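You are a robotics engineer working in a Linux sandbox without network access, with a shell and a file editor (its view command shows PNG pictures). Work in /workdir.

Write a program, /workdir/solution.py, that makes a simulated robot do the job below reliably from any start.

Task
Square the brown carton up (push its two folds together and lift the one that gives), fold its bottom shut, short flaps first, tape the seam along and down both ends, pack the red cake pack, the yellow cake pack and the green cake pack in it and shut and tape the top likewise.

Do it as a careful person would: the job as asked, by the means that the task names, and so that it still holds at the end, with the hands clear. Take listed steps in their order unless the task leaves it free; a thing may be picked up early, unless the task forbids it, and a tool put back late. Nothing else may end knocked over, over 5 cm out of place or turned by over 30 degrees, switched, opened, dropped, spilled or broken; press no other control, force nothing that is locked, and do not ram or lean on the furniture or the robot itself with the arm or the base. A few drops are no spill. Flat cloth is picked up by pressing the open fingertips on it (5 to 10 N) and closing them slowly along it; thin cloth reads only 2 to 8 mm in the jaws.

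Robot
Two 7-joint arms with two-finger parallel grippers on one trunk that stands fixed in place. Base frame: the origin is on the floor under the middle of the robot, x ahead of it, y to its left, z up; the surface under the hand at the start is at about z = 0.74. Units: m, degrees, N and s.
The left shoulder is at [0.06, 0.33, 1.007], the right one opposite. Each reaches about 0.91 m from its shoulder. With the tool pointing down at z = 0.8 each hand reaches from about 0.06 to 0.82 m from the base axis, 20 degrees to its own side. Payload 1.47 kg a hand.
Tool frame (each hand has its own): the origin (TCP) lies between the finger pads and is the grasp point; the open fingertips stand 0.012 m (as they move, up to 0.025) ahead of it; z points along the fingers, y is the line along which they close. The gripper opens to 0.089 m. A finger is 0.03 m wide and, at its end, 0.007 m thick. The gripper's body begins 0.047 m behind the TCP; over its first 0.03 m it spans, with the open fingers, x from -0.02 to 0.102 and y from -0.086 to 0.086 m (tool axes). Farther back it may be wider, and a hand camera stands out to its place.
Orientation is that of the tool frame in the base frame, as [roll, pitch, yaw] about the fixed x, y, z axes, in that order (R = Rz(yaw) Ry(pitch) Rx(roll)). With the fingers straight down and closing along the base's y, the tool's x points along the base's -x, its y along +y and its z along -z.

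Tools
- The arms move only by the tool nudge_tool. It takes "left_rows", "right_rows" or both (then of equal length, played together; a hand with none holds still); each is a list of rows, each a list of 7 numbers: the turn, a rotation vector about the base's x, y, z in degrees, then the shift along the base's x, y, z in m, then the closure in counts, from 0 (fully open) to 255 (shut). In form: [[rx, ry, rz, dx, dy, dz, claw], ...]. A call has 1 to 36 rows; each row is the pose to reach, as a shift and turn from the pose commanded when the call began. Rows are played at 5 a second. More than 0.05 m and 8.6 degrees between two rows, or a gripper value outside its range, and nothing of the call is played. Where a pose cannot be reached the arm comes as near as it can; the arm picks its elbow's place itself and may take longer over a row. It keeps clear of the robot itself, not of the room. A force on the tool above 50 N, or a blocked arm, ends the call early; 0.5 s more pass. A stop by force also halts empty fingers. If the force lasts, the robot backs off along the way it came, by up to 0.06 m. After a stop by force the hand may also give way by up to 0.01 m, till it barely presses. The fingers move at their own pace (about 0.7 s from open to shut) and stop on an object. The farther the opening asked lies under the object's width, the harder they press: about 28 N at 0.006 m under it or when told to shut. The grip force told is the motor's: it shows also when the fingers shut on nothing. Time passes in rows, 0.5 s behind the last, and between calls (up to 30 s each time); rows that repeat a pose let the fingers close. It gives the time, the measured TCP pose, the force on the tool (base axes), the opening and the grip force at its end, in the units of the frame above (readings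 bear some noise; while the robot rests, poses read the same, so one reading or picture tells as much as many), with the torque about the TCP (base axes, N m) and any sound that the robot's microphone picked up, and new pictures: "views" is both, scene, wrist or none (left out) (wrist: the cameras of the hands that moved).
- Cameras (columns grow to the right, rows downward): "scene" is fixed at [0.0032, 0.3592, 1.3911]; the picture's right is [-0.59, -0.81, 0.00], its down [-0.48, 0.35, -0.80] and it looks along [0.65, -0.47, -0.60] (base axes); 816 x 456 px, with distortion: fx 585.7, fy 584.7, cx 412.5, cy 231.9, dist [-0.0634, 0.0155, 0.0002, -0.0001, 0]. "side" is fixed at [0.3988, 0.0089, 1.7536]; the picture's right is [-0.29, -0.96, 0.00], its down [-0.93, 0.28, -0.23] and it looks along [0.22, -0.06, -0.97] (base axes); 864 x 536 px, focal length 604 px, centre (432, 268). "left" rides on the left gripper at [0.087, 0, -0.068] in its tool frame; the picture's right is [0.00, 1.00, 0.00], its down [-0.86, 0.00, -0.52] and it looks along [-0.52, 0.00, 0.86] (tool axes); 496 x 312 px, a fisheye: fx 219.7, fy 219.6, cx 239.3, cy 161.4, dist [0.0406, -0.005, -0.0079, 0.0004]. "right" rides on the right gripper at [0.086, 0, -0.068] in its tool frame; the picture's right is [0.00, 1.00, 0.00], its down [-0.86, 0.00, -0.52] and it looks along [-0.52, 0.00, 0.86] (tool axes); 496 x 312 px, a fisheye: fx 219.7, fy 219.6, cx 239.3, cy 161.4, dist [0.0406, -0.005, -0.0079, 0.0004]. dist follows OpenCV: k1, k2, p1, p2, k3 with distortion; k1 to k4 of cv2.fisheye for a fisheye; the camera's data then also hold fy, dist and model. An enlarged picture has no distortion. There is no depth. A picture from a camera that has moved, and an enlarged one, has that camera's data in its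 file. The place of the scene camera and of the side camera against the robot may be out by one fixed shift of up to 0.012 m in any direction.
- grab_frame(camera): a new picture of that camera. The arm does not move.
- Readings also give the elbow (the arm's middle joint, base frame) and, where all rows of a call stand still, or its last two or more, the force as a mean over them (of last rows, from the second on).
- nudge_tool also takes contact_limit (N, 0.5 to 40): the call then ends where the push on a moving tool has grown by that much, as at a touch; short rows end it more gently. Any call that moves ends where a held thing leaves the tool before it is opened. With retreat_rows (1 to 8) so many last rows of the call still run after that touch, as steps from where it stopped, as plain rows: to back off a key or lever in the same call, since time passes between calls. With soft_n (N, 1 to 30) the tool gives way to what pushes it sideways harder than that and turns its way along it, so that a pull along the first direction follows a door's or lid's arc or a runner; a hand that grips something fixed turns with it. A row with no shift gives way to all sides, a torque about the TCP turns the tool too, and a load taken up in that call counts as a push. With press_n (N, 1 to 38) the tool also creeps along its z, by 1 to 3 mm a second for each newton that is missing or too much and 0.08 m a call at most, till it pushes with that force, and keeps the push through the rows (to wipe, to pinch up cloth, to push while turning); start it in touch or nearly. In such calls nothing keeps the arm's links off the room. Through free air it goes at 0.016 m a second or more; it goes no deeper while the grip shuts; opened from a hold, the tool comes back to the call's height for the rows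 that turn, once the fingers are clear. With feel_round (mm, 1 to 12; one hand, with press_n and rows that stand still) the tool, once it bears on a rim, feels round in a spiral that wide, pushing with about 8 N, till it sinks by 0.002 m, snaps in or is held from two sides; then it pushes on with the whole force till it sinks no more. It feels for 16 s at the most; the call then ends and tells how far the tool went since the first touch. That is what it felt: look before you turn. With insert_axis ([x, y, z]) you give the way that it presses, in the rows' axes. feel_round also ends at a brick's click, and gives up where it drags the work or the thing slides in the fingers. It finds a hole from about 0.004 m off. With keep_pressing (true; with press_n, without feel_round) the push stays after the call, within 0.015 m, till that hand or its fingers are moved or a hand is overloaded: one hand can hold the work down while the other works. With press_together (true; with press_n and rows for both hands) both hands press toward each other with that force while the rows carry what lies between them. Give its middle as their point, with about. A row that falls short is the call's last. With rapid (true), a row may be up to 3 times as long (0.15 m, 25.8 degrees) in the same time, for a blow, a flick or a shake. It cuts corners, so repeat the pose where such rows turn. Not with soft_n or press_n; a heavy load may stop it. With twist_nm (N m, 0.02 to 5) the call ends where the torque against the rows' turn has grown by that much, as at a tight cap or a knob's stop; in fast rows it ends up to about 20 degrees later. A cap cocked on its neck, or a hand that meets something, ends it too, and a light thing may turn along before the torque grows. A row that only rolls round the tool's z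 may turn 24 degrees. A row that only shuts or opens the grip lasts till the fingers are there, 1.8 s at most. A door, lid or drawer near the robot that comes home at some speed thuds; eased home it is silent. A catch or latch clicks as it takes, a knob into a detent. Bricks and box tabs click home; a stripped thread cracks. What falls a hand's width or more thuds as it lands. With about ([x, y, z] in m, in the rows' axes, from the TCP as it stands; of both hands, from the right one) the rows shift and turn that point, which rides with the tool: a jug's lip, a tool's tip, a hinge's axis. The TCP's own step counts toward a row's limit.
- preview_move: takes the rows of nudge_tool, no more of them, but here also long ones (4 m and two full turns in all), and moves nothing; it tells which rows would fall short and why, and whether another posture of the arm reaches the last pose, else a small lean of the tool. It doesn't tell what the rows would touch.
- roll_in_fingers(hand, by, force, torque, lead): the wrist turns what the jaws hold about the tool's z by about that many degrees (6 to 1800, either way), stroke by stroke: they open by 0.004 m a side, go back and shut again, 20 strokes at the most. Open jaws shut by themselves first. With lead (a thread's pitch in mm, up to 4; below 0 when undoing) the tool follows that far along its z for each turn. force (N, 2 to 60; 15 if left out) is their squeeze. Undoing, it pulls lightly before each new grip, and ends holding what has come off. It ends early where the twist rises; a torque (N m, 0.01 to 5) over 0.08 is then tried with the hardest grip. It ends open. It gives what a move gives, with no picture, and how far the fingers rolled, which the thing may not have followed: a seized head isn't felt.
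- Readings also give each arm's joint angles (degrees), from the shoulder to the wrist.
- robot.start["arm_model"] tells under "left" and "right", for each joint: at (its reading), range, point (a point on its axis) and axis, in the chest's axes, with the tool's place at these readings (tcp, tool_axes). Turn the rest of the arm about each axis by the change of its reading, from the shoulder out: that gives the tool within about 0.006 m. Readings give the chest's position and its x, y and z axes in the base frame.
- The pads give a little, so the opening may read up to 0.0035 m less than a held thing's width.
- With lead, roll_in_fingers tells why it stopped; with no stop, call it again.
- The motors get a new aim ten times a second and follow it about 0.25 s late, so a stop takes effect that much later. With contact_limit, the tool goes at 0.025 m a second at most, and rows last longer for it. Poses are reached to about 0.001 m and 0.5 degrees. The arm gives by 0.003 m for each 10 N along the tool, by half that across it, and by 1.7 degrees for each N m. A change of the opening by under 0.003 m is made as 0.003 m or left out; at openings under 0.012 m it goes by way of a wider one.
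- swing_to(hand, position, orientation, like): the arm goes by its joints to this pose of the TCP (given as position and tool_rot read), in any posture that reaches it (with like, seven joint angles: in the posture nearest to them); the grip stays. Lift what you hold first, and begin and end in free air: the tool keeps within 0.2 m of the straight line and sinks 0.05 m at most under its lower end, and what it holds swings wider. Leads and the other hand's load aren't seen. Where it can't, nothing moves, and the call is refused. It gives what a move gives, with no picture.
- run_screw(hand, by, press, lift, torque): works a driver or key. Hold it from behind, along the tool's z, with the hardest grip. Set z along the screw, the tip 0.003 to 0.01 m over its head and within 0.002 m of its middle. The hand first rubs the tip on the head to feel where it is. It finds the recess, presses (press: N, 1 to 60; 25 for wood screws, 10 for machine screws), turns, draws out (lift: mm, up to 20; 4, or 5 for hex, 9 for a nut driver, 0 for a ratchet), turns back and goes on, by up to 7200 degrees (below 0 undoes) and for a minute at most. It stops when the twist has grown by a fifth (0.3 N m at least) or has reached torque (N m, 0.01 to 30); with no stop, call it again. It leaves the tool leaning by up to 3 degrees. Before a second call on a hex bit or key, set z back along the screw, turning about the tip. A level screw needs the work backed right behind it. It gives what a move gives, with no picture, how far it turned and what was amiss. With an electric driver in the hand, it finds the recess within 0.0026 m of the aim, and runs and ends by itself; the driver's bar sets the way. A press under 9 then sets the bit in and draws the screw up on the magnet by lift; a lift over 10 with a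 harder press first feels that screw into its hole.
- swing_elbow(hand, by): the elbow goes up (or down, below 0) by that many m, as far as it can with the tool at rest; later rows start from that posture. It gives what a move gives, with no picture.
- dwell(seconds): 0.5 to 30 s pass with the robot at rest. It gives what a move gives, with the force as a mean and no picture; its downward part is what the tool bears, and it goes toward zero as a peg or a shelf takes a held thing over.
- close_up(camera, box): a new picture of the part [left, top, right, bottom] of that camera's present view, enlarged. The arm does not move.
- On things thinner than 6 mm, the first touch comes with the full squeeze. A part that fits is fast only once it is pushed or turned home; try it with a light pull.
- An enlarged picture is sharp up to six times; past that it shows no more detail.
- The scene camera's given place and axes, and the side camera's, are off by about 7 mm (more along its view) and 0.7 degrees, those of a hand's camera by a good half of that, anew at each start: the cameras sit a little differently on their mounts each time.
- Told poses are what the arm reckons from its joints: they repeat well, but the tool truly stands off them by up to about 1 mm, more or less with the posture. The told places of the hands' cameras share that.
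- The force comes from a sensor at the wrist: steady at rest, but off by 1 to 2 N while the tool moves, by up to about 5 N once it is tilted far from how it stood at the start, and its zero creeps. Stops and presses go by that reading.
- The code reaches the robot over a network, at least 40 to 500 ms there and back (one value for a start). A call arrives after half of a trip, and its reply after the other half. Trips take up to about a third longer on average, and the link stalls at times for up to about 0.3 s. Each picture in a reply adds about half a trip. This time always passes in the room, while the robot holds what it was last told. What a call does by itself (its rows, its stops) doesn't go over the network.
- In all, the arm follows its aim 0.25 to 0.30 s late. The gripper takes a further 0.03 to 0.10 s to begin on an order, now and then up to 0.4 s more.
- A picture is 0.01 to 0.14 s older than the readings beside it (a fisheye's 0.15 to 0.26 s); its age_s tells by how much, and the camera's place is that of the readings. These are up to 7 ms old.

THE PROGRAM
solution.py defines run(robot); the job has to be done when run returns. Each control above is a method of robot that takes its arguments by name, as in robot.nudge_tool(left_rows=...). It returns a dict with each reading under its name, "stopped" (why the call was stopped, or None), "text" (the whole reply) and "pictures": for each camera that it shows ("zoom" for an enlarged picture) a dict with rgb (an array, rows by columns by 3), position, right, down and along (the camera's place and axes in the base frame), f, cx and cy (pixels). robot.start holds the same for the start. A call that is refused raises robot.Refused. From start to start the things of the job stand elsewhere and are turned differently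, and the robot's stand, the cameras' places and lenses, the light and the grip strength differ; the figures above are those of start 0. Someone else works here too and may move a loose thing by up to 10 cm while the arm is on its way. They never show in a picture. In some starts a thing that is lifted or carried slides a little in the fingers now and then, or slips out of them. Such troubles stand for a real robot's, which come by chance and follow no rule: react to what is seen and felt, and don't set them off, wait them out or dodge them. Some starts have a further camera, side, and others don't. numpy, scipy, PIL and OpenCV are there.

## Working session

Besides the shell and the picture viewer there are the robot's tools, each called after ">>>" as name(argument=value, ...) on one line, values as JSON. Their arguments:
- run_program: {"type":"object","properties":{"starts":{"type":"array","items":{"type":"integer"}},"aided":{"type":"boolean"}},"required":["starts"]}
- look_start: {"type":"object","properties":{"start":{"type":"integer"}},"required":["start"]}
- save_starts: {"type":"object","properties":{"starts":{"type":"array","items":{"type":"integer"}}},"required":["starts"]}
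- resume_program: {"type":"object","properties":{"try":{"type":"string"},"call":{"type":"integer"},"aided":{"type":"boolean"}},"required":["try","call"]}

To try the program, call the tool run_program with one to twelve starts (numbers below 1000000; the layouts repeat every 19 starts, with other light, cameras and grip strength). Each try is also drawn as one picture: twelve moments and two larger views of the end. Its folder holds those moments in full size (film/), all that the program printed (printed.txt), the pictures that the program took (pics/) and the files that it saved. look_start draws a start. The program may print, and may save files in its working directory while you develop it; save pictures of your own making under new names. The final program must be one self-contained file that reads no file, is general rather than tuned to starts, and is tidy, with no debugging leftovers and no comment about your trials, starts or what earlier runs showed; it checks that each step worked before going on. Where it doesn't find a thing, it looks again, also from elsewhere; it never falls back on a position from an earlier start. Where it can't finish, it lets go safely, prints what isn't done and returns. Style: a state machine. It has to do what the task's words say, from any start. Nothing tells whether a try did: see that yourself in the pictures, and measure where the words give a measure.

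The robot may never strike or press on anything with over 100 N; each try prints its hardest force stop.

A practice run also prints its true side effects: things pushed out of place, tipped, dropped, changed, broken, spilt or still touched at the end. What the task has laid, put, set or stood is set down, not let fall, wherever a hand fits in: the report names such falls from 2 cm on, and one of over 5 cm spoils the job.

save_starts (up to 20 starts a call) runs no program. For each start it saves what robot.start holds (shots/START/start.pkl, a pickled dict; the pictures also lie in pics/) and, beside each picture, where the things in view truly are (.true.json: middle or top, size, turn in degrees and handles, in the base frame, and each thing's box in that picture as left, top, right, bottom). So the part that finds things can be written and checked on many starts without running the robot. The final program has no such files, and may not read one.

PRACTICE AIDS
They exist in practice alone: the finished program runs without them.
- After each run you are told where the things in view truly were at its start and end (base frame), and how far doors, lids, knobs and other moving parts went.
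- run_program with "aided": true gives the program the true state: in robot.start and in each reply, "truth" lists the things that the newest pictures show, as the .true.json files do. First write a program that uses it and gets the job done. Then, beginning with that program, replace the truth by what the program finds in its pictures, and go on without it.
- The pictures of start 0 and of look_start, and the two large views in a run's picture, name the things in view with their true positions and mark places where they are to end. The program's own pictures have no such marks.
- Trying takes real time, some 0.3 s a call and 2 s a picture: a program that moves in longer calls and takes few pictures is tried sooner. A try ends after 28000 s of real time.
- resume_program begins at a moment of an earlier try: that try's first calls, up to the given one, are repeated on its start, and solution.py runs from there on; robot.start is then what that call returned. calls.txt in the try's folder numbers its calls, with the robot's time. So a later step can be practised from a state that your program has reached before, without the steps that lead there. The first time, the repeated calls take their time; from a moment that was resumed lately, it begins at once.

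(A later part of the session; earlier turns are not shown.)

```bash
cd /workdir && wc -l dev/f_*.py
```

```text
   106 dev/f_arm.py
   133 dev/f_dbg.py
   580 dev/f_eyes.py
   343 dev/f_hands.py
   146 dev/f_head.py
  1097 dev/f_job.py
  2405 total
```

```bash
cd /workdir && grep -n "    def \|^class \|^def " dev/f_job.py
```

```text
5:def flap_pose(carton, flap, angle, R, claw, face=1, aside=0.0, radius=0.062):
12:def footprints(places, length, width):
19:class Seam:
25:    def __init__(self, carton, gun, first_rake):
33:    def point(self, s, z):
36:    def pose(self, station, ahead=0.0, up=0.0):
43:    def give(self, station, inward):
48:    def route(self):
53:class Job:
60:    def __init__(self, robot):
73:    def run(self, state='survey'):
90:    def withdraw(self):
108:    def recover(self):
115:    def find_pack(self):
122:    def find_gun(self):
146:    def topple_gun(self):
154:        def push(facing, tilt):
166:    def fetch_gun(self):
179:        def grip(pitch, side):
182:        def take(*how):
204:    def take_stock(self):
221:    def straighten(self):
227:    def give_up(self):
243:    def loose(self):
246:    def others(self, *but):
250:    def room(self, *but):
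254:    def park(self, hand):
262:    def approach(self, **ways):
264:        def gap(hand):
274:    def watch(self, away=0.38, tilts=(10, 20), **sights):
276:        def plans(hand, target, bearings):
277:            def make(round_by, tilt):
289:    def views(self, *hands):
294:    def sight(self, views, thing, reach=0.15, shapes=()):
298:    def doubt(self, views, thing, sighting, margin):
307:    def notice(self, views, but):
316:    def look(self, thing, hands=HANDS, bearings=(90, 120, 150), tilts=(10, 20), any_shape=False):
332:    def confirm(self, thing, *hands):
341:    def survey(self):
359:    def gripping(self):
363:    def unload(self, axes, origin):
368:    def pick_up(self, held, way, claw):
383:    def feel(self):
398:    def way_down(self, held, dip):
407:    def put_back(self):
412:        def level():
437:    def reach(self, hand, points):
440:    def hand_at(self, thing):
443:    def work_spot(self, pack_weight=10):
454:    def astray(self):
459:    def drag(self, hand, thing, point, goal, force, claw):
463:        def make(facing, tilt):
484:    def slide(self, thing, amiss, point, turns=(0,), force=3.5, claw=200):
503:    def slide_pack(self, pack, amiss):
509:    def make_room(self):
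520:    def bring_carton(self):
542:    def lying_point(self, x, z):
546:    def sheared(self, angle):
549:    def top_wall_pose(self, R, angle, height, x=-0.03):
553:    def shear(self, R, begin, end, seconds, x=-0.03):
559:        def arc(first, last):
568:    def square(self):
575:        def at_fold(hand, angle, inward=None, height=0.0):
613:    def true_up(self):
624:        def make(facing, tilt):
641:    def carry(self, after, tip):
647:        def stage(f, z):
658:            def make(raised, begun, side):
669:        def both(speed, part):
672:        def squeeze(along):
687:    def turn_over(self):
699:    def expect(self, flaps, give):
703:    def fold_short(self):
713:        def path(hand, angles, early, late, nearer, facing):
733:    def fold_long(self):
740:        def crosswise(z, toward):
743:        def hold(right, far, side, offset):
755:        def fold_near(nearer, left, aside):
769:        def fold_far(farther, right, facing):
797:    def firm_grip(self):
801:    def gun_grasps(self):
806:    def taping_ways(self, held):
813:        def pin(s, toward, tilt, facing):
818:        def straddle(s, tilt, side):
835:    def take_gun(self):
847:    def lay(self, seam, stations, inward, zero):
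863:    def tape(self):
899:    def return_gun(self):
904:    def tape_shown(self, views):
916:    def check_tape(self):
936:    def spread_flaps(self):
947:        def plans(hand, flap, out, side):
951:            def make(early, late, sideways, facing):
968:    def contents(self):
971:    def note_pack(self, pack):
979:    def in_the_way(self):
985:    def check_packs(self):
1003:    def push_pack(self):
1014:        def push(side, pitch):
1019:        def back(raised, side, aside):
1039:    def pack(self):
1049:        def grasp(hand, pitch, offset):
1052:        def way_in(held, side, claw):
1055:        def way_to(held, spin):
1096:def run(robot):
```

```bash
cd /workdir && sed -n 53,545p dev/f_job.py
```

```text
class Job:
    """The state machine. Each state does one step, checks it, and names the next state."""
    TRIES, VISITS = 4, 25
    DIP = 62  # how steeply the gun hangs from its handle's end
    SLAB = box([0.5, 0, TABLE / 2], EYE, [1.6, 2.4, TABLE])
    NOWHERE = (-3, 0, -90)

    def __init__(self, robot):
        self.hands = Hands(robot)
        self.cameras = {h: Camera() for h in HANDS}
        self.carton = Carton(False, False, *self.NOWHERE, 2, give=(0, 0))
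        self.packs = [Pack(colour, *self.NOWHERE) for colour in PACKS]
        self.gun, self.leaflet, self.table = Gun(*self.NOWHERE), Leaflet(*self.NOWHERE), None
        self.held = None  # what a hand carries
        self.slipped = None  # what has left the jaws and has yet to be seen to
        self.home = None  # the pose from which the last thing was taken
        self.former = []  # the carton as it was before a turn that may have failed
        self.packed = {}  # for each colour in the carton, how far to the right of the middle that pack lies
        self.ends_taped, self.count = 0, collections.Counter()

    def run(self, state='survey'):
        visits, troubles = collections.Counter(), collections.Counter()
        while state != 'done':
            visits[state] += 1
            if visits[state] > self.VISITS or max(troubles.values(), default=0) >= self.TRIES:
                return self.give_up()
            try:
                state = getattr(self, state)()
            except (Trouble, self.hands.robot.Refused) as trouble:
                print(f'{state}: {trouble}')
                troubles[state, self.ends_taped, len(self.packed)] += 1
                self.hands.effort = 1 + max(troubles.values()) // 2
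                state = 'survey' if state == 'survey' else 'recover'
        print('The carton is packed, and taped at both ends.')

    # ------------------------------------------------------------------------------------------ after a trouble

    def withdraw(self):
        """Lift both hands clear. Jaws that have closed on what they are not to carry let go of it first."""
        hands, ways = self.hands, {}
        clear = corners(self.carton.bulk())[:, 2].max() + 0.05
        if self.held and not self.gripping():
            self.slipped, self.held.tool = self.held.thing, hands.pose(self.held.hand)
            self.unload(*self.held.pose())
        for hand in HANDS:
            if hands.squeezes(hand) and not len(hands.load[hand]):
                hands.grip(hand, claw_for(hands.width(hand) + 0.02))
            balls, aim = hands.balls(hand), hands.aim[hand]
            rise = clear - (balls[:, 2] - balls[:, 3]).min()
            if rise > 0:
                ways[hand] = [shifted(aim, z * Z - 0.015 * aim.R[:, 2]) for z in (0, rise)]
        if ways:
            with contextlib.suppress(Trouble):
                hands.move(0.06, **ways)

    def recover(self):
        """Draw back, and put down what is held."""
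        self.withdraw()
        if self.held:
            self.put_back()
        return 'find_gun' if self.slipped is self.gun else 'find_pack' if self.slipped else 'take_stock'

    def find_pack(self):
        self.look(self.carton, tilts=(0, 8))
        self.look(self.slipped, any_shape=True)
        self.note_pack(self.slipped)
        self.slipped = None
        return 'take_stock'

    def find_gun(self):
        """Look from several sides how the gun lies after a fall, and whether it is back in its place."""
        gun, views = self.gun, []
        inward = unit((self.hands.arms['right'].shoulder - gun.middle()) * [1, 1, 0])
        sides = ((50, 80), (110, 130), (165, 195), (-70, -100), (0, 25))
        for (farthest, away), bearings in itertools.product(((0.6, 0.42), (0.45, 0.5)), sides):
            target = gun.middle() + inward * shortfall(farthest, self.reach('right', gun.middle()))
            with contextlib.suppress(NoWay):
                self.watch(away, (0, 15, 30), right=(target, bearings))
                views += self.views('right')
                if len(views) >= 3 and (sighting := gun.fallen(views, self.others(gun))):
                    break
        else:
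            raise Trouble('the tape gun is not to be seen')
        gun.become(sighting)
        self.notice(views, gun)
        (axes, origin), (home_axes, home) = gun.pose(), self.home
        if np.linalg.norm(origin - home) > 0.022 or Rotation.from_matrix(axes.T @ home_axes).magnitude() > 0.25:
            on_rim = abs(axes[2, 2]) < 0.35 and (origin + axes @ Gun.ROLL)[2] < TABLE + 0.07
            return 'topple_gun' if on_rim and self.count['topples'] < 3 else 'fetch_gun'
        gun.become(Gun(*gun.numbers[:3]))
        self.slipped = None
        return 'take_stock'

    def topple_gun(self):
        """Push over a gun that stands on its roll: onto its side plate, if there is room on that side."""
        hands, gun, (axes, origin) = self.hands, self.gun, self.gun.pose()
        top, out = origin + axes @ Gun.ROLL + 0.03 * Z, -unit(axes[:, 2] * [1, 1, 0])
        landing = top + 0.1 * out - 0.05 * Z
        if min(inside(landing, self.table), distance(landing, self.others(gun))) < 0.035:
            out = -out

        def push(facing, tilt):
            R = frame(lean(heading(facing), tilt), heading(facing))
            return [Pose(top + s * out + z * Z - R[:, 2] * fingertip(255), R, 255)
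                    for s, z in ((-0.06, 0.07), (-0.06, 0), (0.03, 0), (0.03, 0.07))]

        self.count['topples'] += 1
        way = hands.plan('right', itertools.product(range(0, 360, 30), (0, -15, 15, -30, 30)), push, self.room(gun),
                         [gun.bulk()] * 4)
        self.approach(right=way)
        hands.move(0.05, touch=8, right=way.poses[1:])
        return 'find_gun'

    def fetch_gun(self):
        """Bring the fallen gun back to its place: level if it can be had so, else hanging from its handle's end.

        If it cannot be had either way, it is first slid round."""
        hands, gun, (axes, origin) = self.hands, self.gun, self.gun.pose()
        if axes[2, 2] > cos(30) and self.gun_grasps():
            self.pick_up(self.firm_grip(), self.gun_grasps()[0], 255)
            self.put_back()
            return 'find_gun'
        roll = 90 * np.rint(bearing([axes[2, 2], -axes[2, 1]]) / 90)
        slope = -np.degrees(np.arcsin(axes[2, 0]))
        dips = np.linspace(slope, max(slope, self.DIP), 5)

        def grip(pitch, side):
            return Held(gun, 'right', Gun.HANDLE - 0.038 * X, pitch + slope, side, roll, True)

        def take(*how):
            arc = grip(*how).arc(axes, origin, dips, 50)
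            return [shifted(arc[0], 0.1 * Z), shifted(arc[0], 0.05 * Z), *arc, shifted(arc[-1], 0.08 * Z)]

        options = list(itertools.product((-25, -10, 5, 15, 30, 40), (-1, 1)))
        takes = hands.plans('right', options, take, self.room(gun), seeds=40)
        lays = hands.plans('right', options, lambda *how: self.way_down(grip(*how).pivoted(dips[-1] - slope), self.DIP),
                           self.room(gun), seeds=40)
        pairs = [(one, other) for one in takes for other in lays if one.option == other.option]
        if not pairs:
            hub = (origin + axes @ Gun.ROLL) * [1, 1, 0] + (TABLE + 0.056) * Z
            home = footprints([(*self.home[1][:2], bearing(self.home[0][:, 0]))], *gun.outline)
            slid = self.slide(gun, lambda body: np.linalg.norm(body - home, axis=-1).mean(1), hub, (-70, -35, 0, 35, 70), 9, 130)
            require(slid, 'the tape gun can neither be taken nor slid', NoWay)
            return 'find_gun'
        way = max(pairs, key=lambda pair: pair[0].score + pair[1].score)[0]
        self.pick_up(grip(*way.option), way, 255)
        self.held = self.held.pivoted(dips[-1] - slope)
        self.feel()
        self.put_back()
        return 'find_gun'

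    def take_stock(self):
        """See what shape the carton is in, and go on from there."""
        self.look(self.carton, any_shape=True)
        carton, self.former = self.carton, []
        angle, short, long = carton.numbers[3], carton.numbers[4:6].min(), carton.numbers[6:].min()
        if not carton.standing:
            if angle < 10:
                self.carton = Carton(False, False, *carton.numbers[:3], 2, give=(0, 0))
                return 'make_room'
            return 'turn_over' if carton.is_shut() else 'square' if angle < 60 else 'true_up'
        unpacked = carton.other_end_shut and len(self.packed) < len(self.packs)
        if carton.is_shut() and not unpacked:
            return 'check_tape'
        if self.astray():
            return 'straighten'
        return 'spread_flaps' if unpacked else 'fold_short' if short < 45 else 'fold_long' if long < 25 else 'take_gun'

    def straighten(self):
        """Set the standing carton back on its spot."""
        carton = self.carton
        self.carry(Carton(True, carton.other_end_shut, *self.work_spot(), carton.numbers[3], carton.numbers[4:]), 0)
        return 'take_stock'

    def give_up(self):
        """Let go safely, and tell what is not done."""
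        for step in (self.withdraw, self.put_back, self.withdraw):
            try:
                if self.held or step == self.withdraw:
                    step()
            except (Trouble, self.hands.robot.Refused) as trouble:
                print(f'letting go: {trouble}')
        steps = {'squaring the carton up': self.carton.numbers[3] > 80, 'shutting and taping its bottom': self.ends_taped,
                 **{f'packing the {pack.name}': pack.colour in self.packed for pack in self.packs},
                 'shutting and taping its top': self.ends_taped == 2,
                 'putting down what is held': not self.held, 'seeing to what has slipped': not self.slipped}
        print('Not done:', ', '.join(step for step, done in steps.items() if not done))

    # ------------------------------------------------------------------------------------------ looking

    def loose(self):
        return [thing for thing in (self.carton, *self.packs, self.gun) if not (self.held and self.held.thing is thing)]

    def others(self, *but):
        """The boxes of all that stands on the table."""
        return [b for thing in (*self.loose(), self.leaflet) if thing not in but for b in thing.bulk()]

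    def room(self, *but):
        """The boxes for the arms to keep clear of."""
        return [self.SLAB, *self.others(*but, *self.contents())]

    def park(self, hand):
        """Move an arm out of the other's way."""
        side = Y if hand == 'left' else -Y
        way = self.hands.plan(hand, itertools.product((0.35, 0.45), (0.36, 0.45), range(0, 360, 45)), lambda x, y, facing: [
            Pose(x * X + y * side + (TABLE + 0.28) * Z, frame(-Z, heading(facing)), 0)], self.room(),
            beside=[self.hands.balls(OTHER[hand])])
        self.hands.travel(hand, way, self.room())

    def approach(self, **ways):
        """Bring the hands to where their ways begin, one after the other. An arm that is in the way steps aside."""
        def gap(hand):
            swept = ways[hand].balls[:1] if OTHER[hand] in ways else ways[hand].balls
            return ball_gap(np.vstack(swept), self.hands.balls(OTHER[hand])).min()

        order = sorted(ways, key=gap, reverse=True)
        if gap(order[0]) < 0.02:
            self.park(OTHER[order[0]])
        for hand in order:
            self.hands.travel(hand, ways[hand], self.room())

    def watch(self, away=0.38, tilts=(10, 20), **sights):
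        """Bring hands' cameras to look at points, each from one of some bearings, counted from ahead round its own side."""
        def plans(hand, target, bearings):
            def make(round_by, tilt):
                out = heading(round_by if hand == 'left' else -round_by)
                R = frame(lean(out, tilt), out)
                return [Pose(target - R @ [0.087 - away * sin(19), 0, away * cos(19) - 0.068], R, 0)]

            ways = self.hands.plans(hand, itertools.product(bearings, tilts), make, self.room())
            require(ways, f'the {hand} hand cannot get to look there', NoWay)
            return ways

        ways = {hand: plans(hand, *sight) for hand, sight in sights.items()}
        self.approach(**(self.hands.pair(ways['left'], ways['right']) if len(ways) == 2 else {h: w[0] for h, w in ways.items()}))

    def views(self, *hands):
        self.hands.wait(0.5)
        balls = np.vstack([self.hands.balls(h) for h in HANDS])
        return [View(self.hands.call('grab_frame', camera=h)['pictures'][h], self.cameras[h], balls) for h in hands]

    def sight(self, views, thing, reach=0.15, shapes=()):
        """The thing as these views show it best, in its own shape or one of the others."""
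        return max((locate(shape, views, self.others(thing), self.table, reach) for shape in (thing, *shapes)), key=Thing.merit)

    def doubt(self, views, thing, sighting, margin):
        """Take a sighting back to the thing's known place, unless it fits better than there by this margin."""
        nearby = copy.copy(thing)
        nearby.spread = np.array([0.002, 0.002, 1, *thing.spread[3:]])
        adjust([nearby], views, self.others(thing), (6, 3, 3))
        if sighting.quality < nearby.quality + margin:
            sighting.numbers, sighting.quality, sighting.seen = nearby.numbers, nearby.quality, nearby.seen
        return sighting

    def notice(self, views, but):
        """Note if things other than that one are plainly somewhere else."""
        for thing in self.loose():
            if thing not in (but, self.slipped, *self.contents()):
                sighting = self.sight(views, thing)
                if sighting.found() and sighting.quality > 0.7 and sighting.apart_from(thing):
                    if self.doubt(views, thing, sighting, 0.25).apart_from(thing):
                        thing.become(sighting)

    def look(self, thing, hands=HANDS, bearings=(90, 120, 150), tilts=(10, 20), any_shape=False):
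        """Find where a thing is now, if need be from other sides."""
        for round_by, away, reach in ((bearings, 0.38, 0.15), ((40, 60, 175), 0.44, 9.0), ((100, 135), 0.52, 9.0)):
            try:
                self.watch(away, tilts, **{hand: (thing.middle(), round_by) for hand in hands})
            except NoWay:
                continue
            views = self.views(*hands)
            self.notice(views, thing)
            shapes = thing.shapes() + self.former * (thing is self.carton) if any_shape else ()
            sighting = self.sight(views, thing, reach, shapes)
            if sighting.found():
                thing.become(sighting)
                return views
        raise Trouble(f'the {thing.name} is not to be seen')

    def confirm(self, thing, *hands):
        """Make sure that a thing is still where it was when the hands set out."""
        views = self.views(*hands)
        sighting = self.doubt(views, thing, self.sight(views, thing), 0.1)
        if sighting.found() and sighting.apart_from(thing):
            thing.become(sighting)
            raise Trouble(f'the {thing.name} has moved')
        require(sighting.seen < 25 or sighting.quality > 0.35, f'the {thing.name} is not where it was')

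    def survey(self):
        """Look over the table from all sides, find the things, and learn how the cameras sit on the hands."""
        views, further = self.views(*HANDS), 0.08 * self.count['surveys']
        self.count['surveys'] += 1
        for bearings, left, right in (((80, 100), 0.12, -0.3), ((10, 30), 0.05, -0.35), ((-80, -100), 0.2, -0.5)):
            x = 0.55 + further * (bearings[0] != 10)
            self.watch(0.45, (0, 8), left=(np.array([x, left, TABLE]), bearings), right=(np.array([x, right, TABLE]), bearings))
            views += self.views(*HANDS)
        self.table = self.hands.table = Plan(views).table()
        for thing in (*self.loose(), self.leaflet):
            thing.become(self.sight(views, thing, 9.0))
        adjust(self.loose(), views, self.leaflet.bulk(), (8, 5, 3, 3), list(self.cameras.values()))
        adjust([self.leaflet], views, self.others(self.leaflet))
        require(all(thing.found() for thing in self.loose()), 'not all things are found')
        return 'make_room'

    # ------------------------------------------------------------------------------------------ holding

    def gripping(self):
        hands, held = self.hands, self.held
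        return hands.squeezes(held.hand) and abs(hands.width(held.hand) - held.width) < 0.005

    def unload(self, axes, origin):
        """Note that the held thing has left the hand in this pose."""
        self.held.thing.numbers = np.array([*origin[:2], bearing(axes[:, 0]), *0 * self.held.thing.numbers[3:]])
        self.hands.load[self.held.hand], self.held = (), None

    def pick_up(self, held, way, claw):
        """Go down round a thing along the first three poses of a way, close the jaws on it, and lift it along the rest."""
        hands, hand, thing = self.hands, held.hand, held.thing
        self.approach(**{hand: way})
        self.confirm(thing, hand)
        hands.move(0.08, **{hand: way.poses[1:2]})
        require(not hands.move(0.03, touch=6, **{hand: way.poses[2:3]}), f'the fingers do not go down round the {thing.name}')
        hands.grip(hand, claw)
        require(abs(hands.width(hand) - held.width) < 0.005, f'the {thing.name} is not between the jaws')
        self.held, hands.load[hand] = held, held.balls()
        if thing is not self.slipped:
            self.home = thing.pose()
        hands.move(0.06, **{hand: [pose._replace(claw=claw) for pose in way.poses[3:]]})
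        require(self.gripping(), f'the {thing.name} has left the jaws')

    def feel(self):
        """See how the held thing sits in the jaws."""
        hands, held = self.hands, self.held
        require(self.gripping(), f'the {held.thing.name} has left the jaws')
        with hands.laden(held.hand, ()):
            views = self.views(held.hand)
        held.tool, held.squeezed = hands.pose(held.hand), hands.width(held.hand)
        if held.hangs:
            fit = max((held.pivoted(angle) for angle in range(-45, 46, 3)), key=lambda fit: fit.roll_shown(*views))
        else:
            adjust([fit := held.pivoted(0)], views, [], (16, 10, 5, 3, 3))
        if fit.roll_shown(*views) > 0.3 if held.hangs else fit.found():
            held.become(fit)
        hands.load[held.hand] = held.balls()

    def way_down(self, held, dip):
        """For the hanging gun: onto its nose, and drawn out till it lies in its place, or leans so that it tips there."""
        axes, origin = self.home
        tilted = axes @ turn(X, -50 * abs(held.rolled[2, 1]))
        axes, origin = tilted, origin + (axes - tilted) @ Gun.ROLL
        origin = origin + (TABLE - corners(placed([b for _, b in held.parts()], axes, origin))[:, 2].min()) * Z
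        arc = held.arc(axes, origin, np.linspace(dip, 1, 7), 255)
        return [shifted(arc[0], 0.07 * Z), *arc]

    def put_back(self):
        """Set the held thing down where it was taken from."""
        hands, held, (axes, origin) = self.hands, self.held, self.home
        hand, claw = held.hand, hands.aim[held.hand].claw

        def level():
            return [held.hand_for(axes, origin, claw, z) for z in (0.045, 0.015, 0)]

        for _ in range(3):
            with hands.laden(hand, ()):
                ways = hands.plans(hand, [()], (lambda: self.way_down(held, self.DIP)) if held.hangs else level,
                                   self.room(), seeds=80)
            self.approach(**{hand: hands.handiest(hand, ways, hands.joints(hand), self.room())})
            pivot = held.numbers[2]
            self.feel()
            if abs(held.numbers[2] - pivot) < 12:
                break
        if held.hangs:
            nose = held.pose()[0][:, 0] @ (axes @ [[1, 0], [0, 0], [0, -1]])
            hands.move(0.05, touch=15, **{hand: [pose._replace(R=hands.aim[hand].R) for pose in self.way_down(held, bearing(nose))]})
            require(hands.aim[hand].p[2] < TABLE + 0.09, 'the tape gun does not lie down')
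        else:
            hands.move(0.06, **{hand: level()[1:2]})
            require(hands.shift(hand, -0.027 * Z, 0.02, touch=3), f'the table is not felt under the {held.thing.name}')
        self.unload(axes, origin)
        hands.grip(hand, claw_for(held.width + (0.05 if held.hangs else 0.025)))
        hands.shift(hand, 0.1 * Z)

    # ------------------------------------------------------------------------------------------ making room

    def reach(self, hand, points):
        return np.linalg.norm((points - self.hands.arms[hand].shoulder)[..., :2], axis=-1)

    def hand_at(self, thing):
        return 'left' if self.reach('left', thing.middle()) < self.reach('right', thing.middle()) + 0.07 else 'right'

    def work_spot(self, pack_weight=10):
        """Where the carton is to stand: near to both shoulders, turned so that the gun can run along its seam."""
        places = np.array(list(itertools.product(np.arange(0.4, 0.72, 0.01), np.arange(-0.32, 0, 0.01), (-65, -72))))
        base, around = (footprints(places, length, width) for length, width in (((-0.11, 0.11), (-0.085, 0.085)),
                                                                               ((-0.15, 0.15), (-0.13, 0.13))))
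        cost = (np.hypot(places[:, 0] - 0.5, 0.8 * (places[:, 1] + 0.13)) + 0.001 * np.abs(places[:, 2] + 72)
                + 20 * shortfall(inside(base, self.table).min(1), -0.005) + 3 * shortfall(0.675, self.reach('left', base.mean(1)))
                + 5 * shortfall(distance(around, self.others(self.carton, *self.packs)).min(1), 0.05)
                + pack_weight * shortfall(distance(around, [p.bulk()[0] for p in self.packs if p.colour not in self.packed]).min(1), 0.015))
        return places[cost.argmin()]

    def astray(self):
        """Whether the standing carton is off its spot. The more trouble there has been, the less is allowed."""
        x, y, yaw = (self.carton.numbers[:3] - self.work_spot()) * min(self.hands.effort, 2)
        return np.hypot(x, y) > 0.036 or abs(yaw) > 10

    def drag(self, hand, thing, point, goal, force, claw):
        """Set the fingertips on a point of a thing and slide it to a new x, y and yaw."""
        hands, origin = self.hands, thing.pose()[1] * [1, 1, 0]

        def make(facing, tilt):
            R, poses = frame(lean(heading(facing), tilt), heading(facing)), []
            for f, z in ((0, 0.07), (0, 0.006), (0.33, 0), (0.67, 0), (1, 0), (1, 0.07)):
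                spin = turn(Z, f * (goal[2] - thing.numbers[2]))
                at = origin + f * ([*goal[:2], 0] - origin) + spin @ (point - origin)
                poses.append(tips_on(at + z * Z, Z, spin @ R, claw))
            return poses

        way = hands.plan(hand, itertools.product(range(0, 360, 30), (0, -15, 15, -30, 30, -45, 45)), make, self.room(thing))
        self.approach(**{hand: way})
        self.confirm(thing, hand)
        zero = hands.force(hand)
        hands.move(0.03, touch=5, **{hand: way.poses[1:2]})
        hands.press(hand, -Z, force, zero)
        down = hands.aim[hand].p - way.poses[1].p + 0.006 * Z
        require(down[2] < 0.012, f'the {thing.name} stands higher than it seemed')
        stuck = hands.move(0.03, touch=15, **{hand: [shifted(pose, down) for pose in way.poses[2:5]]})
        require(not stuck, f'the {thing.name} does not slide')
        hands.move(0.1, **{hand: way.poses[5:]})
        thing.numbers = np.array([*goal, *thing.numbers[3:]])

    def slide(self, thing, amiss, point, turns=(0,), force=3.5, claw=200):
        """Slide a thing to the nearest free place at which nothing is amiss with its footprint. Tell if there was one.

        On its way it had better not brush a pack, and may not touch anything else."""
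        shifts = np.array(list(itertools.product(np.arange(-20, 16) * 0.013, np.arange(-20, 24) * 0.013, turns)))
        bodies = np.array([footprints(thing.numbers[:3] + f * shifts, *thing.outline) for f in np.linspace(0, 1, 8)])
        cost = (np.hypot(*shifts.T[:2]) + 6 * amiss(bodies[-1])
                + 20 * shortfall(inside(bodies[-1], self.table).min(1), 0.02))
        for weight, others in ((8, self.others(thing)), (100, self.others(thing, *self.packs))):
            gaps = distance(bodies, others).min(2)
            cost += weight * shortfall(gaps.min(0), np.minimum(gaps[0], 0.008)) + 2 * shortfall(gaps[-1], 0.03)
        best = sorted(cost.reshape(-1, len(turns)).argmin(0) * len(turns) + np.arange(len(turns)), key=cost.__getitem__)
        for shift, hand in itertools.product(shifts[best], (self.hand_at(thing), OTHER[self.hand_at(thing)])):
            with contextlib.suppress(NoWay):
                if shift.any():
                    self.drag(hand, thing, point, thing.numbers[:3] + shift, force, claw)
                return shift.any()
        return False

    def slide_pack(self, pack, amiss):
        if slid := self.slide(pack, amiss, pack.middle() + Z * pack.size[2] / 2):
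            self.count['slides'] += 1
            self.look(pack, [self.hand_at(pack)])
        return slid

    def make_room(self):
        """Clear the packs off the spot where the carton is to stand, the leftmost first and far enough for the rest."""
        x, y, yaw = self.work_spot(pack_weight=1)
        zone = [box([x, y, TABLE], turn(Z, yaw), [0.30, 0.26, 0.1])]
        in_way = [pack for pack in self.packs if distance(corners(pack.bulk()), zone).min() < 0.005 and self.count['slides'] < 4]
        for behind, pack in reversed([*enumerate(sorted(in_way, key=lambda pack: pack.numbers[1]))]):
            if self.slide_pack(pack, lambda body: shortfall(distance(body, zone).min(1), 0.03 + 0.08 * behind)
                               + 0.4 * shortfall(0.62, self.reach('left', body.mean(1)))):
                return 'make_room'
        return 'bring_carton'

    def bring_carton(self):
        """Slide the flat carton to where both hands can get at its folds."""
        carton, spot = self.carton, self.work_spot()
        now = carton.numbers[:3]
        places = np.array([now, *itertools.product(np.arange(0.38, 0.68, 0.015), np.arange(-0.26, 0.05, 0.015), range(-110, -64, 5))])
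        sheet, folds = footprints(places, (-0.105, 0.265), (-0.127, 0.127)), footprints(places, (-0.15, 0.32), (-0.04, 0.04))
        halfway = footprints((places + now) / 2, (-0.105, 0.265), (-0.127, 0.127))
        others = self.others(carton)
        cost = (0.3 * np.linalg.norm(places[:, :2] - spot[:2], axis=1) + 0.001 * np.abs(places[:, 2] + 85)
                + 5 * shortfall(inside(folds, self.table).min(1), 0.01) + 3 * shortfall(inside(sheet, self.table).min(1), -0.03)
                + 3 * shortfall(0.58, self.reach('left', folds[:, 14])) + 3 * shortfall(0.58, self.reach('right', folds[:, 20]))
                + 3 * shortfall(distance(sheet, others).min(1), 0.015) + 3 * shortfall(distance(folds, others).min(1), 0.015)
                + 2 * shortfall(distance(halfway, others).min(1), 0.004))
        if cost[0] < cost.min() + 0.04 or self.count['drags'] >= 3:
            return 'square'
        self.count['drags'] += 1
        self.drag('right', carton, carton.middle() * [1, 1, 0] + (TABLE + 0.012) * Z, places[cost.argmin()], 6, 0)
        self.look(carton)
        return 'bring_carton'

    # ------------------------------------------------------------------------------------------ squaring up

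    def lying_point(self, x, z):
        """A point over the middle line of the lying carton's lower wall."""
        return np.array([*self.carton.numbers[:2], TABLE + z]) + x * self.carton.level_axes()[0]
```

```bash
cd /workdir && grep -n "^class Gun" dev/f_eyes.py && sed -n "$(grep -n '^class Gun' dev/f_eyes.py | cut -d: -f1),+110p" dev/f_eyes.py
```

```text
337:class Gun(Thing):
class Gun(Thing):
    """The tape gun: x runs along the handle toward the roller, z along the roll's axle, away from the side plate.

    It belongs on that plate. Its last three numbers count only after a fall: its pitch, its roll, how far it is raised."""
    name, yaws, period = 'tape gun', np.arange(-180, 180, 6), 360
    HANDLE, ROLL, ROLLER = np.array([[-0.0915, -0.0175, 0.029], [0.033, 0.01, 0.029], [0.140, -0.049, 0.029]])
    NOSE = ROLLER + 0.012 * X
    ROLLER_RADIUS = 0.014
    outline = (-0.153, 0.153), (-0.06, 0.06)

    def __init__(self, x, y, yaw, *tumble):
        self.spread = np.array([0.05, 0.05, 20, *((15, 15, 0.03) if tumble else (0, 0, 0))])
        self.tolerance = 0.018 if tumble else 0.007
        super().__init__(x, y, yaw, *(tumble or (0, 0, 0)))
        self.marks = self.marks[(self.marks[:, 0] == 0) | (self.marks[:, 1] != 0)]  # of the discs, only the rims

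    def pose(self):
        x, y, yaw, pitch, roll, rise = self.numbers
        axes = turn(Z, yaw) @ turn(Y, pitch) @ turn(X, roll)
        return axes, [x, y, TABLE + rise] + self.ROLL[2] * (Z - axes[:, 2])

    def balls(self):
        return np.array([*((*(self.ROLL + 0.028 * heading(a)), 0.031) for a in range(0, 360, 60)),
                         (0.14, -0.049, 0.042, 0.016), (0.14, -0.049, 0.016, 0.016), (0.105, -0.03, 0.029, 0.028),
                         (-0.14, -0.0175, 0.029, 0.018), (-0.11, -0.0175, 0.029, 0.018)])

    @staticmethod
    @functools.cache
    def parts():
        return [('blue', box(Gun.HANDLE + 0.0025 * X, EYE, [0.128, 0.022, 0.028])),
                *((f'blue hub {s}', b) for s in (-1, 1) for b in disc(Gun.ROLL + s * 0.0248 * Z, 0.0365, 0.002)),
                *(('tape', b) for b in disc(Gun.ROLL, 0.053, 0.0496)),
                ('', box([0.115, -0.042, 0.027], EYE, [0.078, 0.042, 0.05])),
                ('', box([0.012, -0.011, 0.001], EYE, [0.105, 0.064, 0.002])),
                ('', box([0.085, -0.028, 0.001], turn(Z, -44), [0.1, 0.04, 0.002]))]

    def pattern(self):
        return [('blue', 0.04, (-0.15, -0.03, -0.029, -0.006), 1), ('blue', 0.053, (0.005, 0.061, -0.018, 0.038), 1),
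                ('tape', 0.053, (-0.02, 0.086, -0.043, 0.063), 1)]

    def bulk(self):
        return placed([self.parts()[0][1], box([0.067, 0, 0.029], EYE, [0.174, 0.125, 0.058])], *self.pose())

    def settle(self):
        """Bring a fallen gun that seems to lie about on the table exactly onto it, and tell whether it can lie as it seems."""
        lowest = corners(self.boxes())[:, 2].min() - TABLE
        if abs(lowest) < 0.02:
            self.numbers[5] -= lowest
        self.spread[3:] = 0
        return lowest > -0.02

    def rolled(self, roll):
        """A fallen gun with its handle where this one's is, and that roll."""
        other = Gun(*self.numbers[:4], roll, self.numbers[5])
        other.numbers[[0, 1, 5]] += self.middle() - other.middle()
        return other

    def fallen(self, views, others):
        """The gun as these views show it best after a fall, if they do."""
        def fitted(guesses):
            for guess in guesses:
                adjust([guess], views, others)
            return sorted(guesses, key=Thing.merit, reverse=True)

        fits = fitted(self.guesses(views))
        fits += fitted([fit.rolled(roll) for fit in fits[:3] for roll in (0, 90, 180, 270)])
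        return max((fit for fit in fits if fit.quality > 0.42 and fit.seen > 60 and fit.settle()), key=Thing.merit, default=None)

    def guesses(self, views, count=8):
        """Poses of any kind near to here that have the handle where all views show blue, and the roll in its place."""
        def share(kind, points):
            sums = sum(v.read(np.dstack([v.kinds[kind] * v.free, v.free]), points) for v in views)
            return sums[..., 0] / np.maximum(sums[..., 1], 2)

        grid = np.mgrid[-0.45:0.45:0.008, -0.45:0.45:0.008, 0.012:0.3:0.008].reshape(3, -1).T + [*self.numbers[:2], TABLE]
        blue, chance = grid[share('blue', grid) > 0.6], np.random.default_rng(0)
        if not len(blue):
            return []
        ends = chance.choice(blue, (2, 40000))
        tail, head = ends[:, np.argsort(np.abs(np.linalg.norm(ends[1] - ends[0], axis=1) - 0.09))[:6000]]
        line = head - tail
        angles = np.column_stack([bearing(line.T), -bearing([np.hypot(*line.T[:2]), line[:, 2]]), 45 * chance.integers(8, size=len(line))])
        turns = Rotation.from_euler('ZYX', angles, degrees=True).as_matrix()

        def at(points):
            return tail[:, None] + (np.array(points) - self.HANDLE + 0.052 * X) @ turns.transpose(0, 2, 1)

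        ring = at([self.ROLL + 0.043 * heading(a) for a in range(-20, 201, 44)])
        scores = (2 * share('blue', at([self.HANDLE + s * X for s in np.linspace(-0.055, 0.045, 6)])).mean(1)
                  - 0.5 * share('blue', at([self.HANDLE - 0.072 * X]))[:, 0] + share('tape', ring).mean(1)
                  + 0.3 * share('pack', at([self.ROLLER]))[:, 0])
        scores -= 30 * shortfall(ring[..., 2].min(1), TABLE - 0.005)
        middles, found = at([self.ROLL * Z])[:, 0], []
        for _ in range(count):
            k = scores.argmax()
            found.append(Gun(*middles[k, :2], *angles[k], middles[k, 2] - TABLE - self.ROLL[2]))
            scores[(np.abs(wrap(angles - angles[k])).max(1) < 30) & (np.linalg.norm(middles - middles[k], axis=1) < 0.05)] = -1
        return found


class Held(Thing):
    """A thing in a hand's jaws. They come down its z to a point of it and close across its y; or they are rolled from
    there about its x. They are pitched toward that x, with the camera on that side (1) or on the other (-1).

    Its numbers: how far they have slid along and across it since, and pivoted, and how far it seems to lie aside."""
    spread, least_seen, least_quality = np.array([0.006, 0.006, 8, 0.0015]), 8, 0.42

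    def __init__(self, thing, hand, point, pitch, side=1, roll=0, hangs=False):
        self.thing, self.hand, self.point, self.pitch, self.side = thing, hand, np.array(point), pitch, side
        self.rolled, self.hangs, self.tool = turn(X, roll), hangs, None
        self.width = self.squeezed = 2 * abs(self.rolled[:, 1] @ thing.parts()[0][1][:, 4])
```

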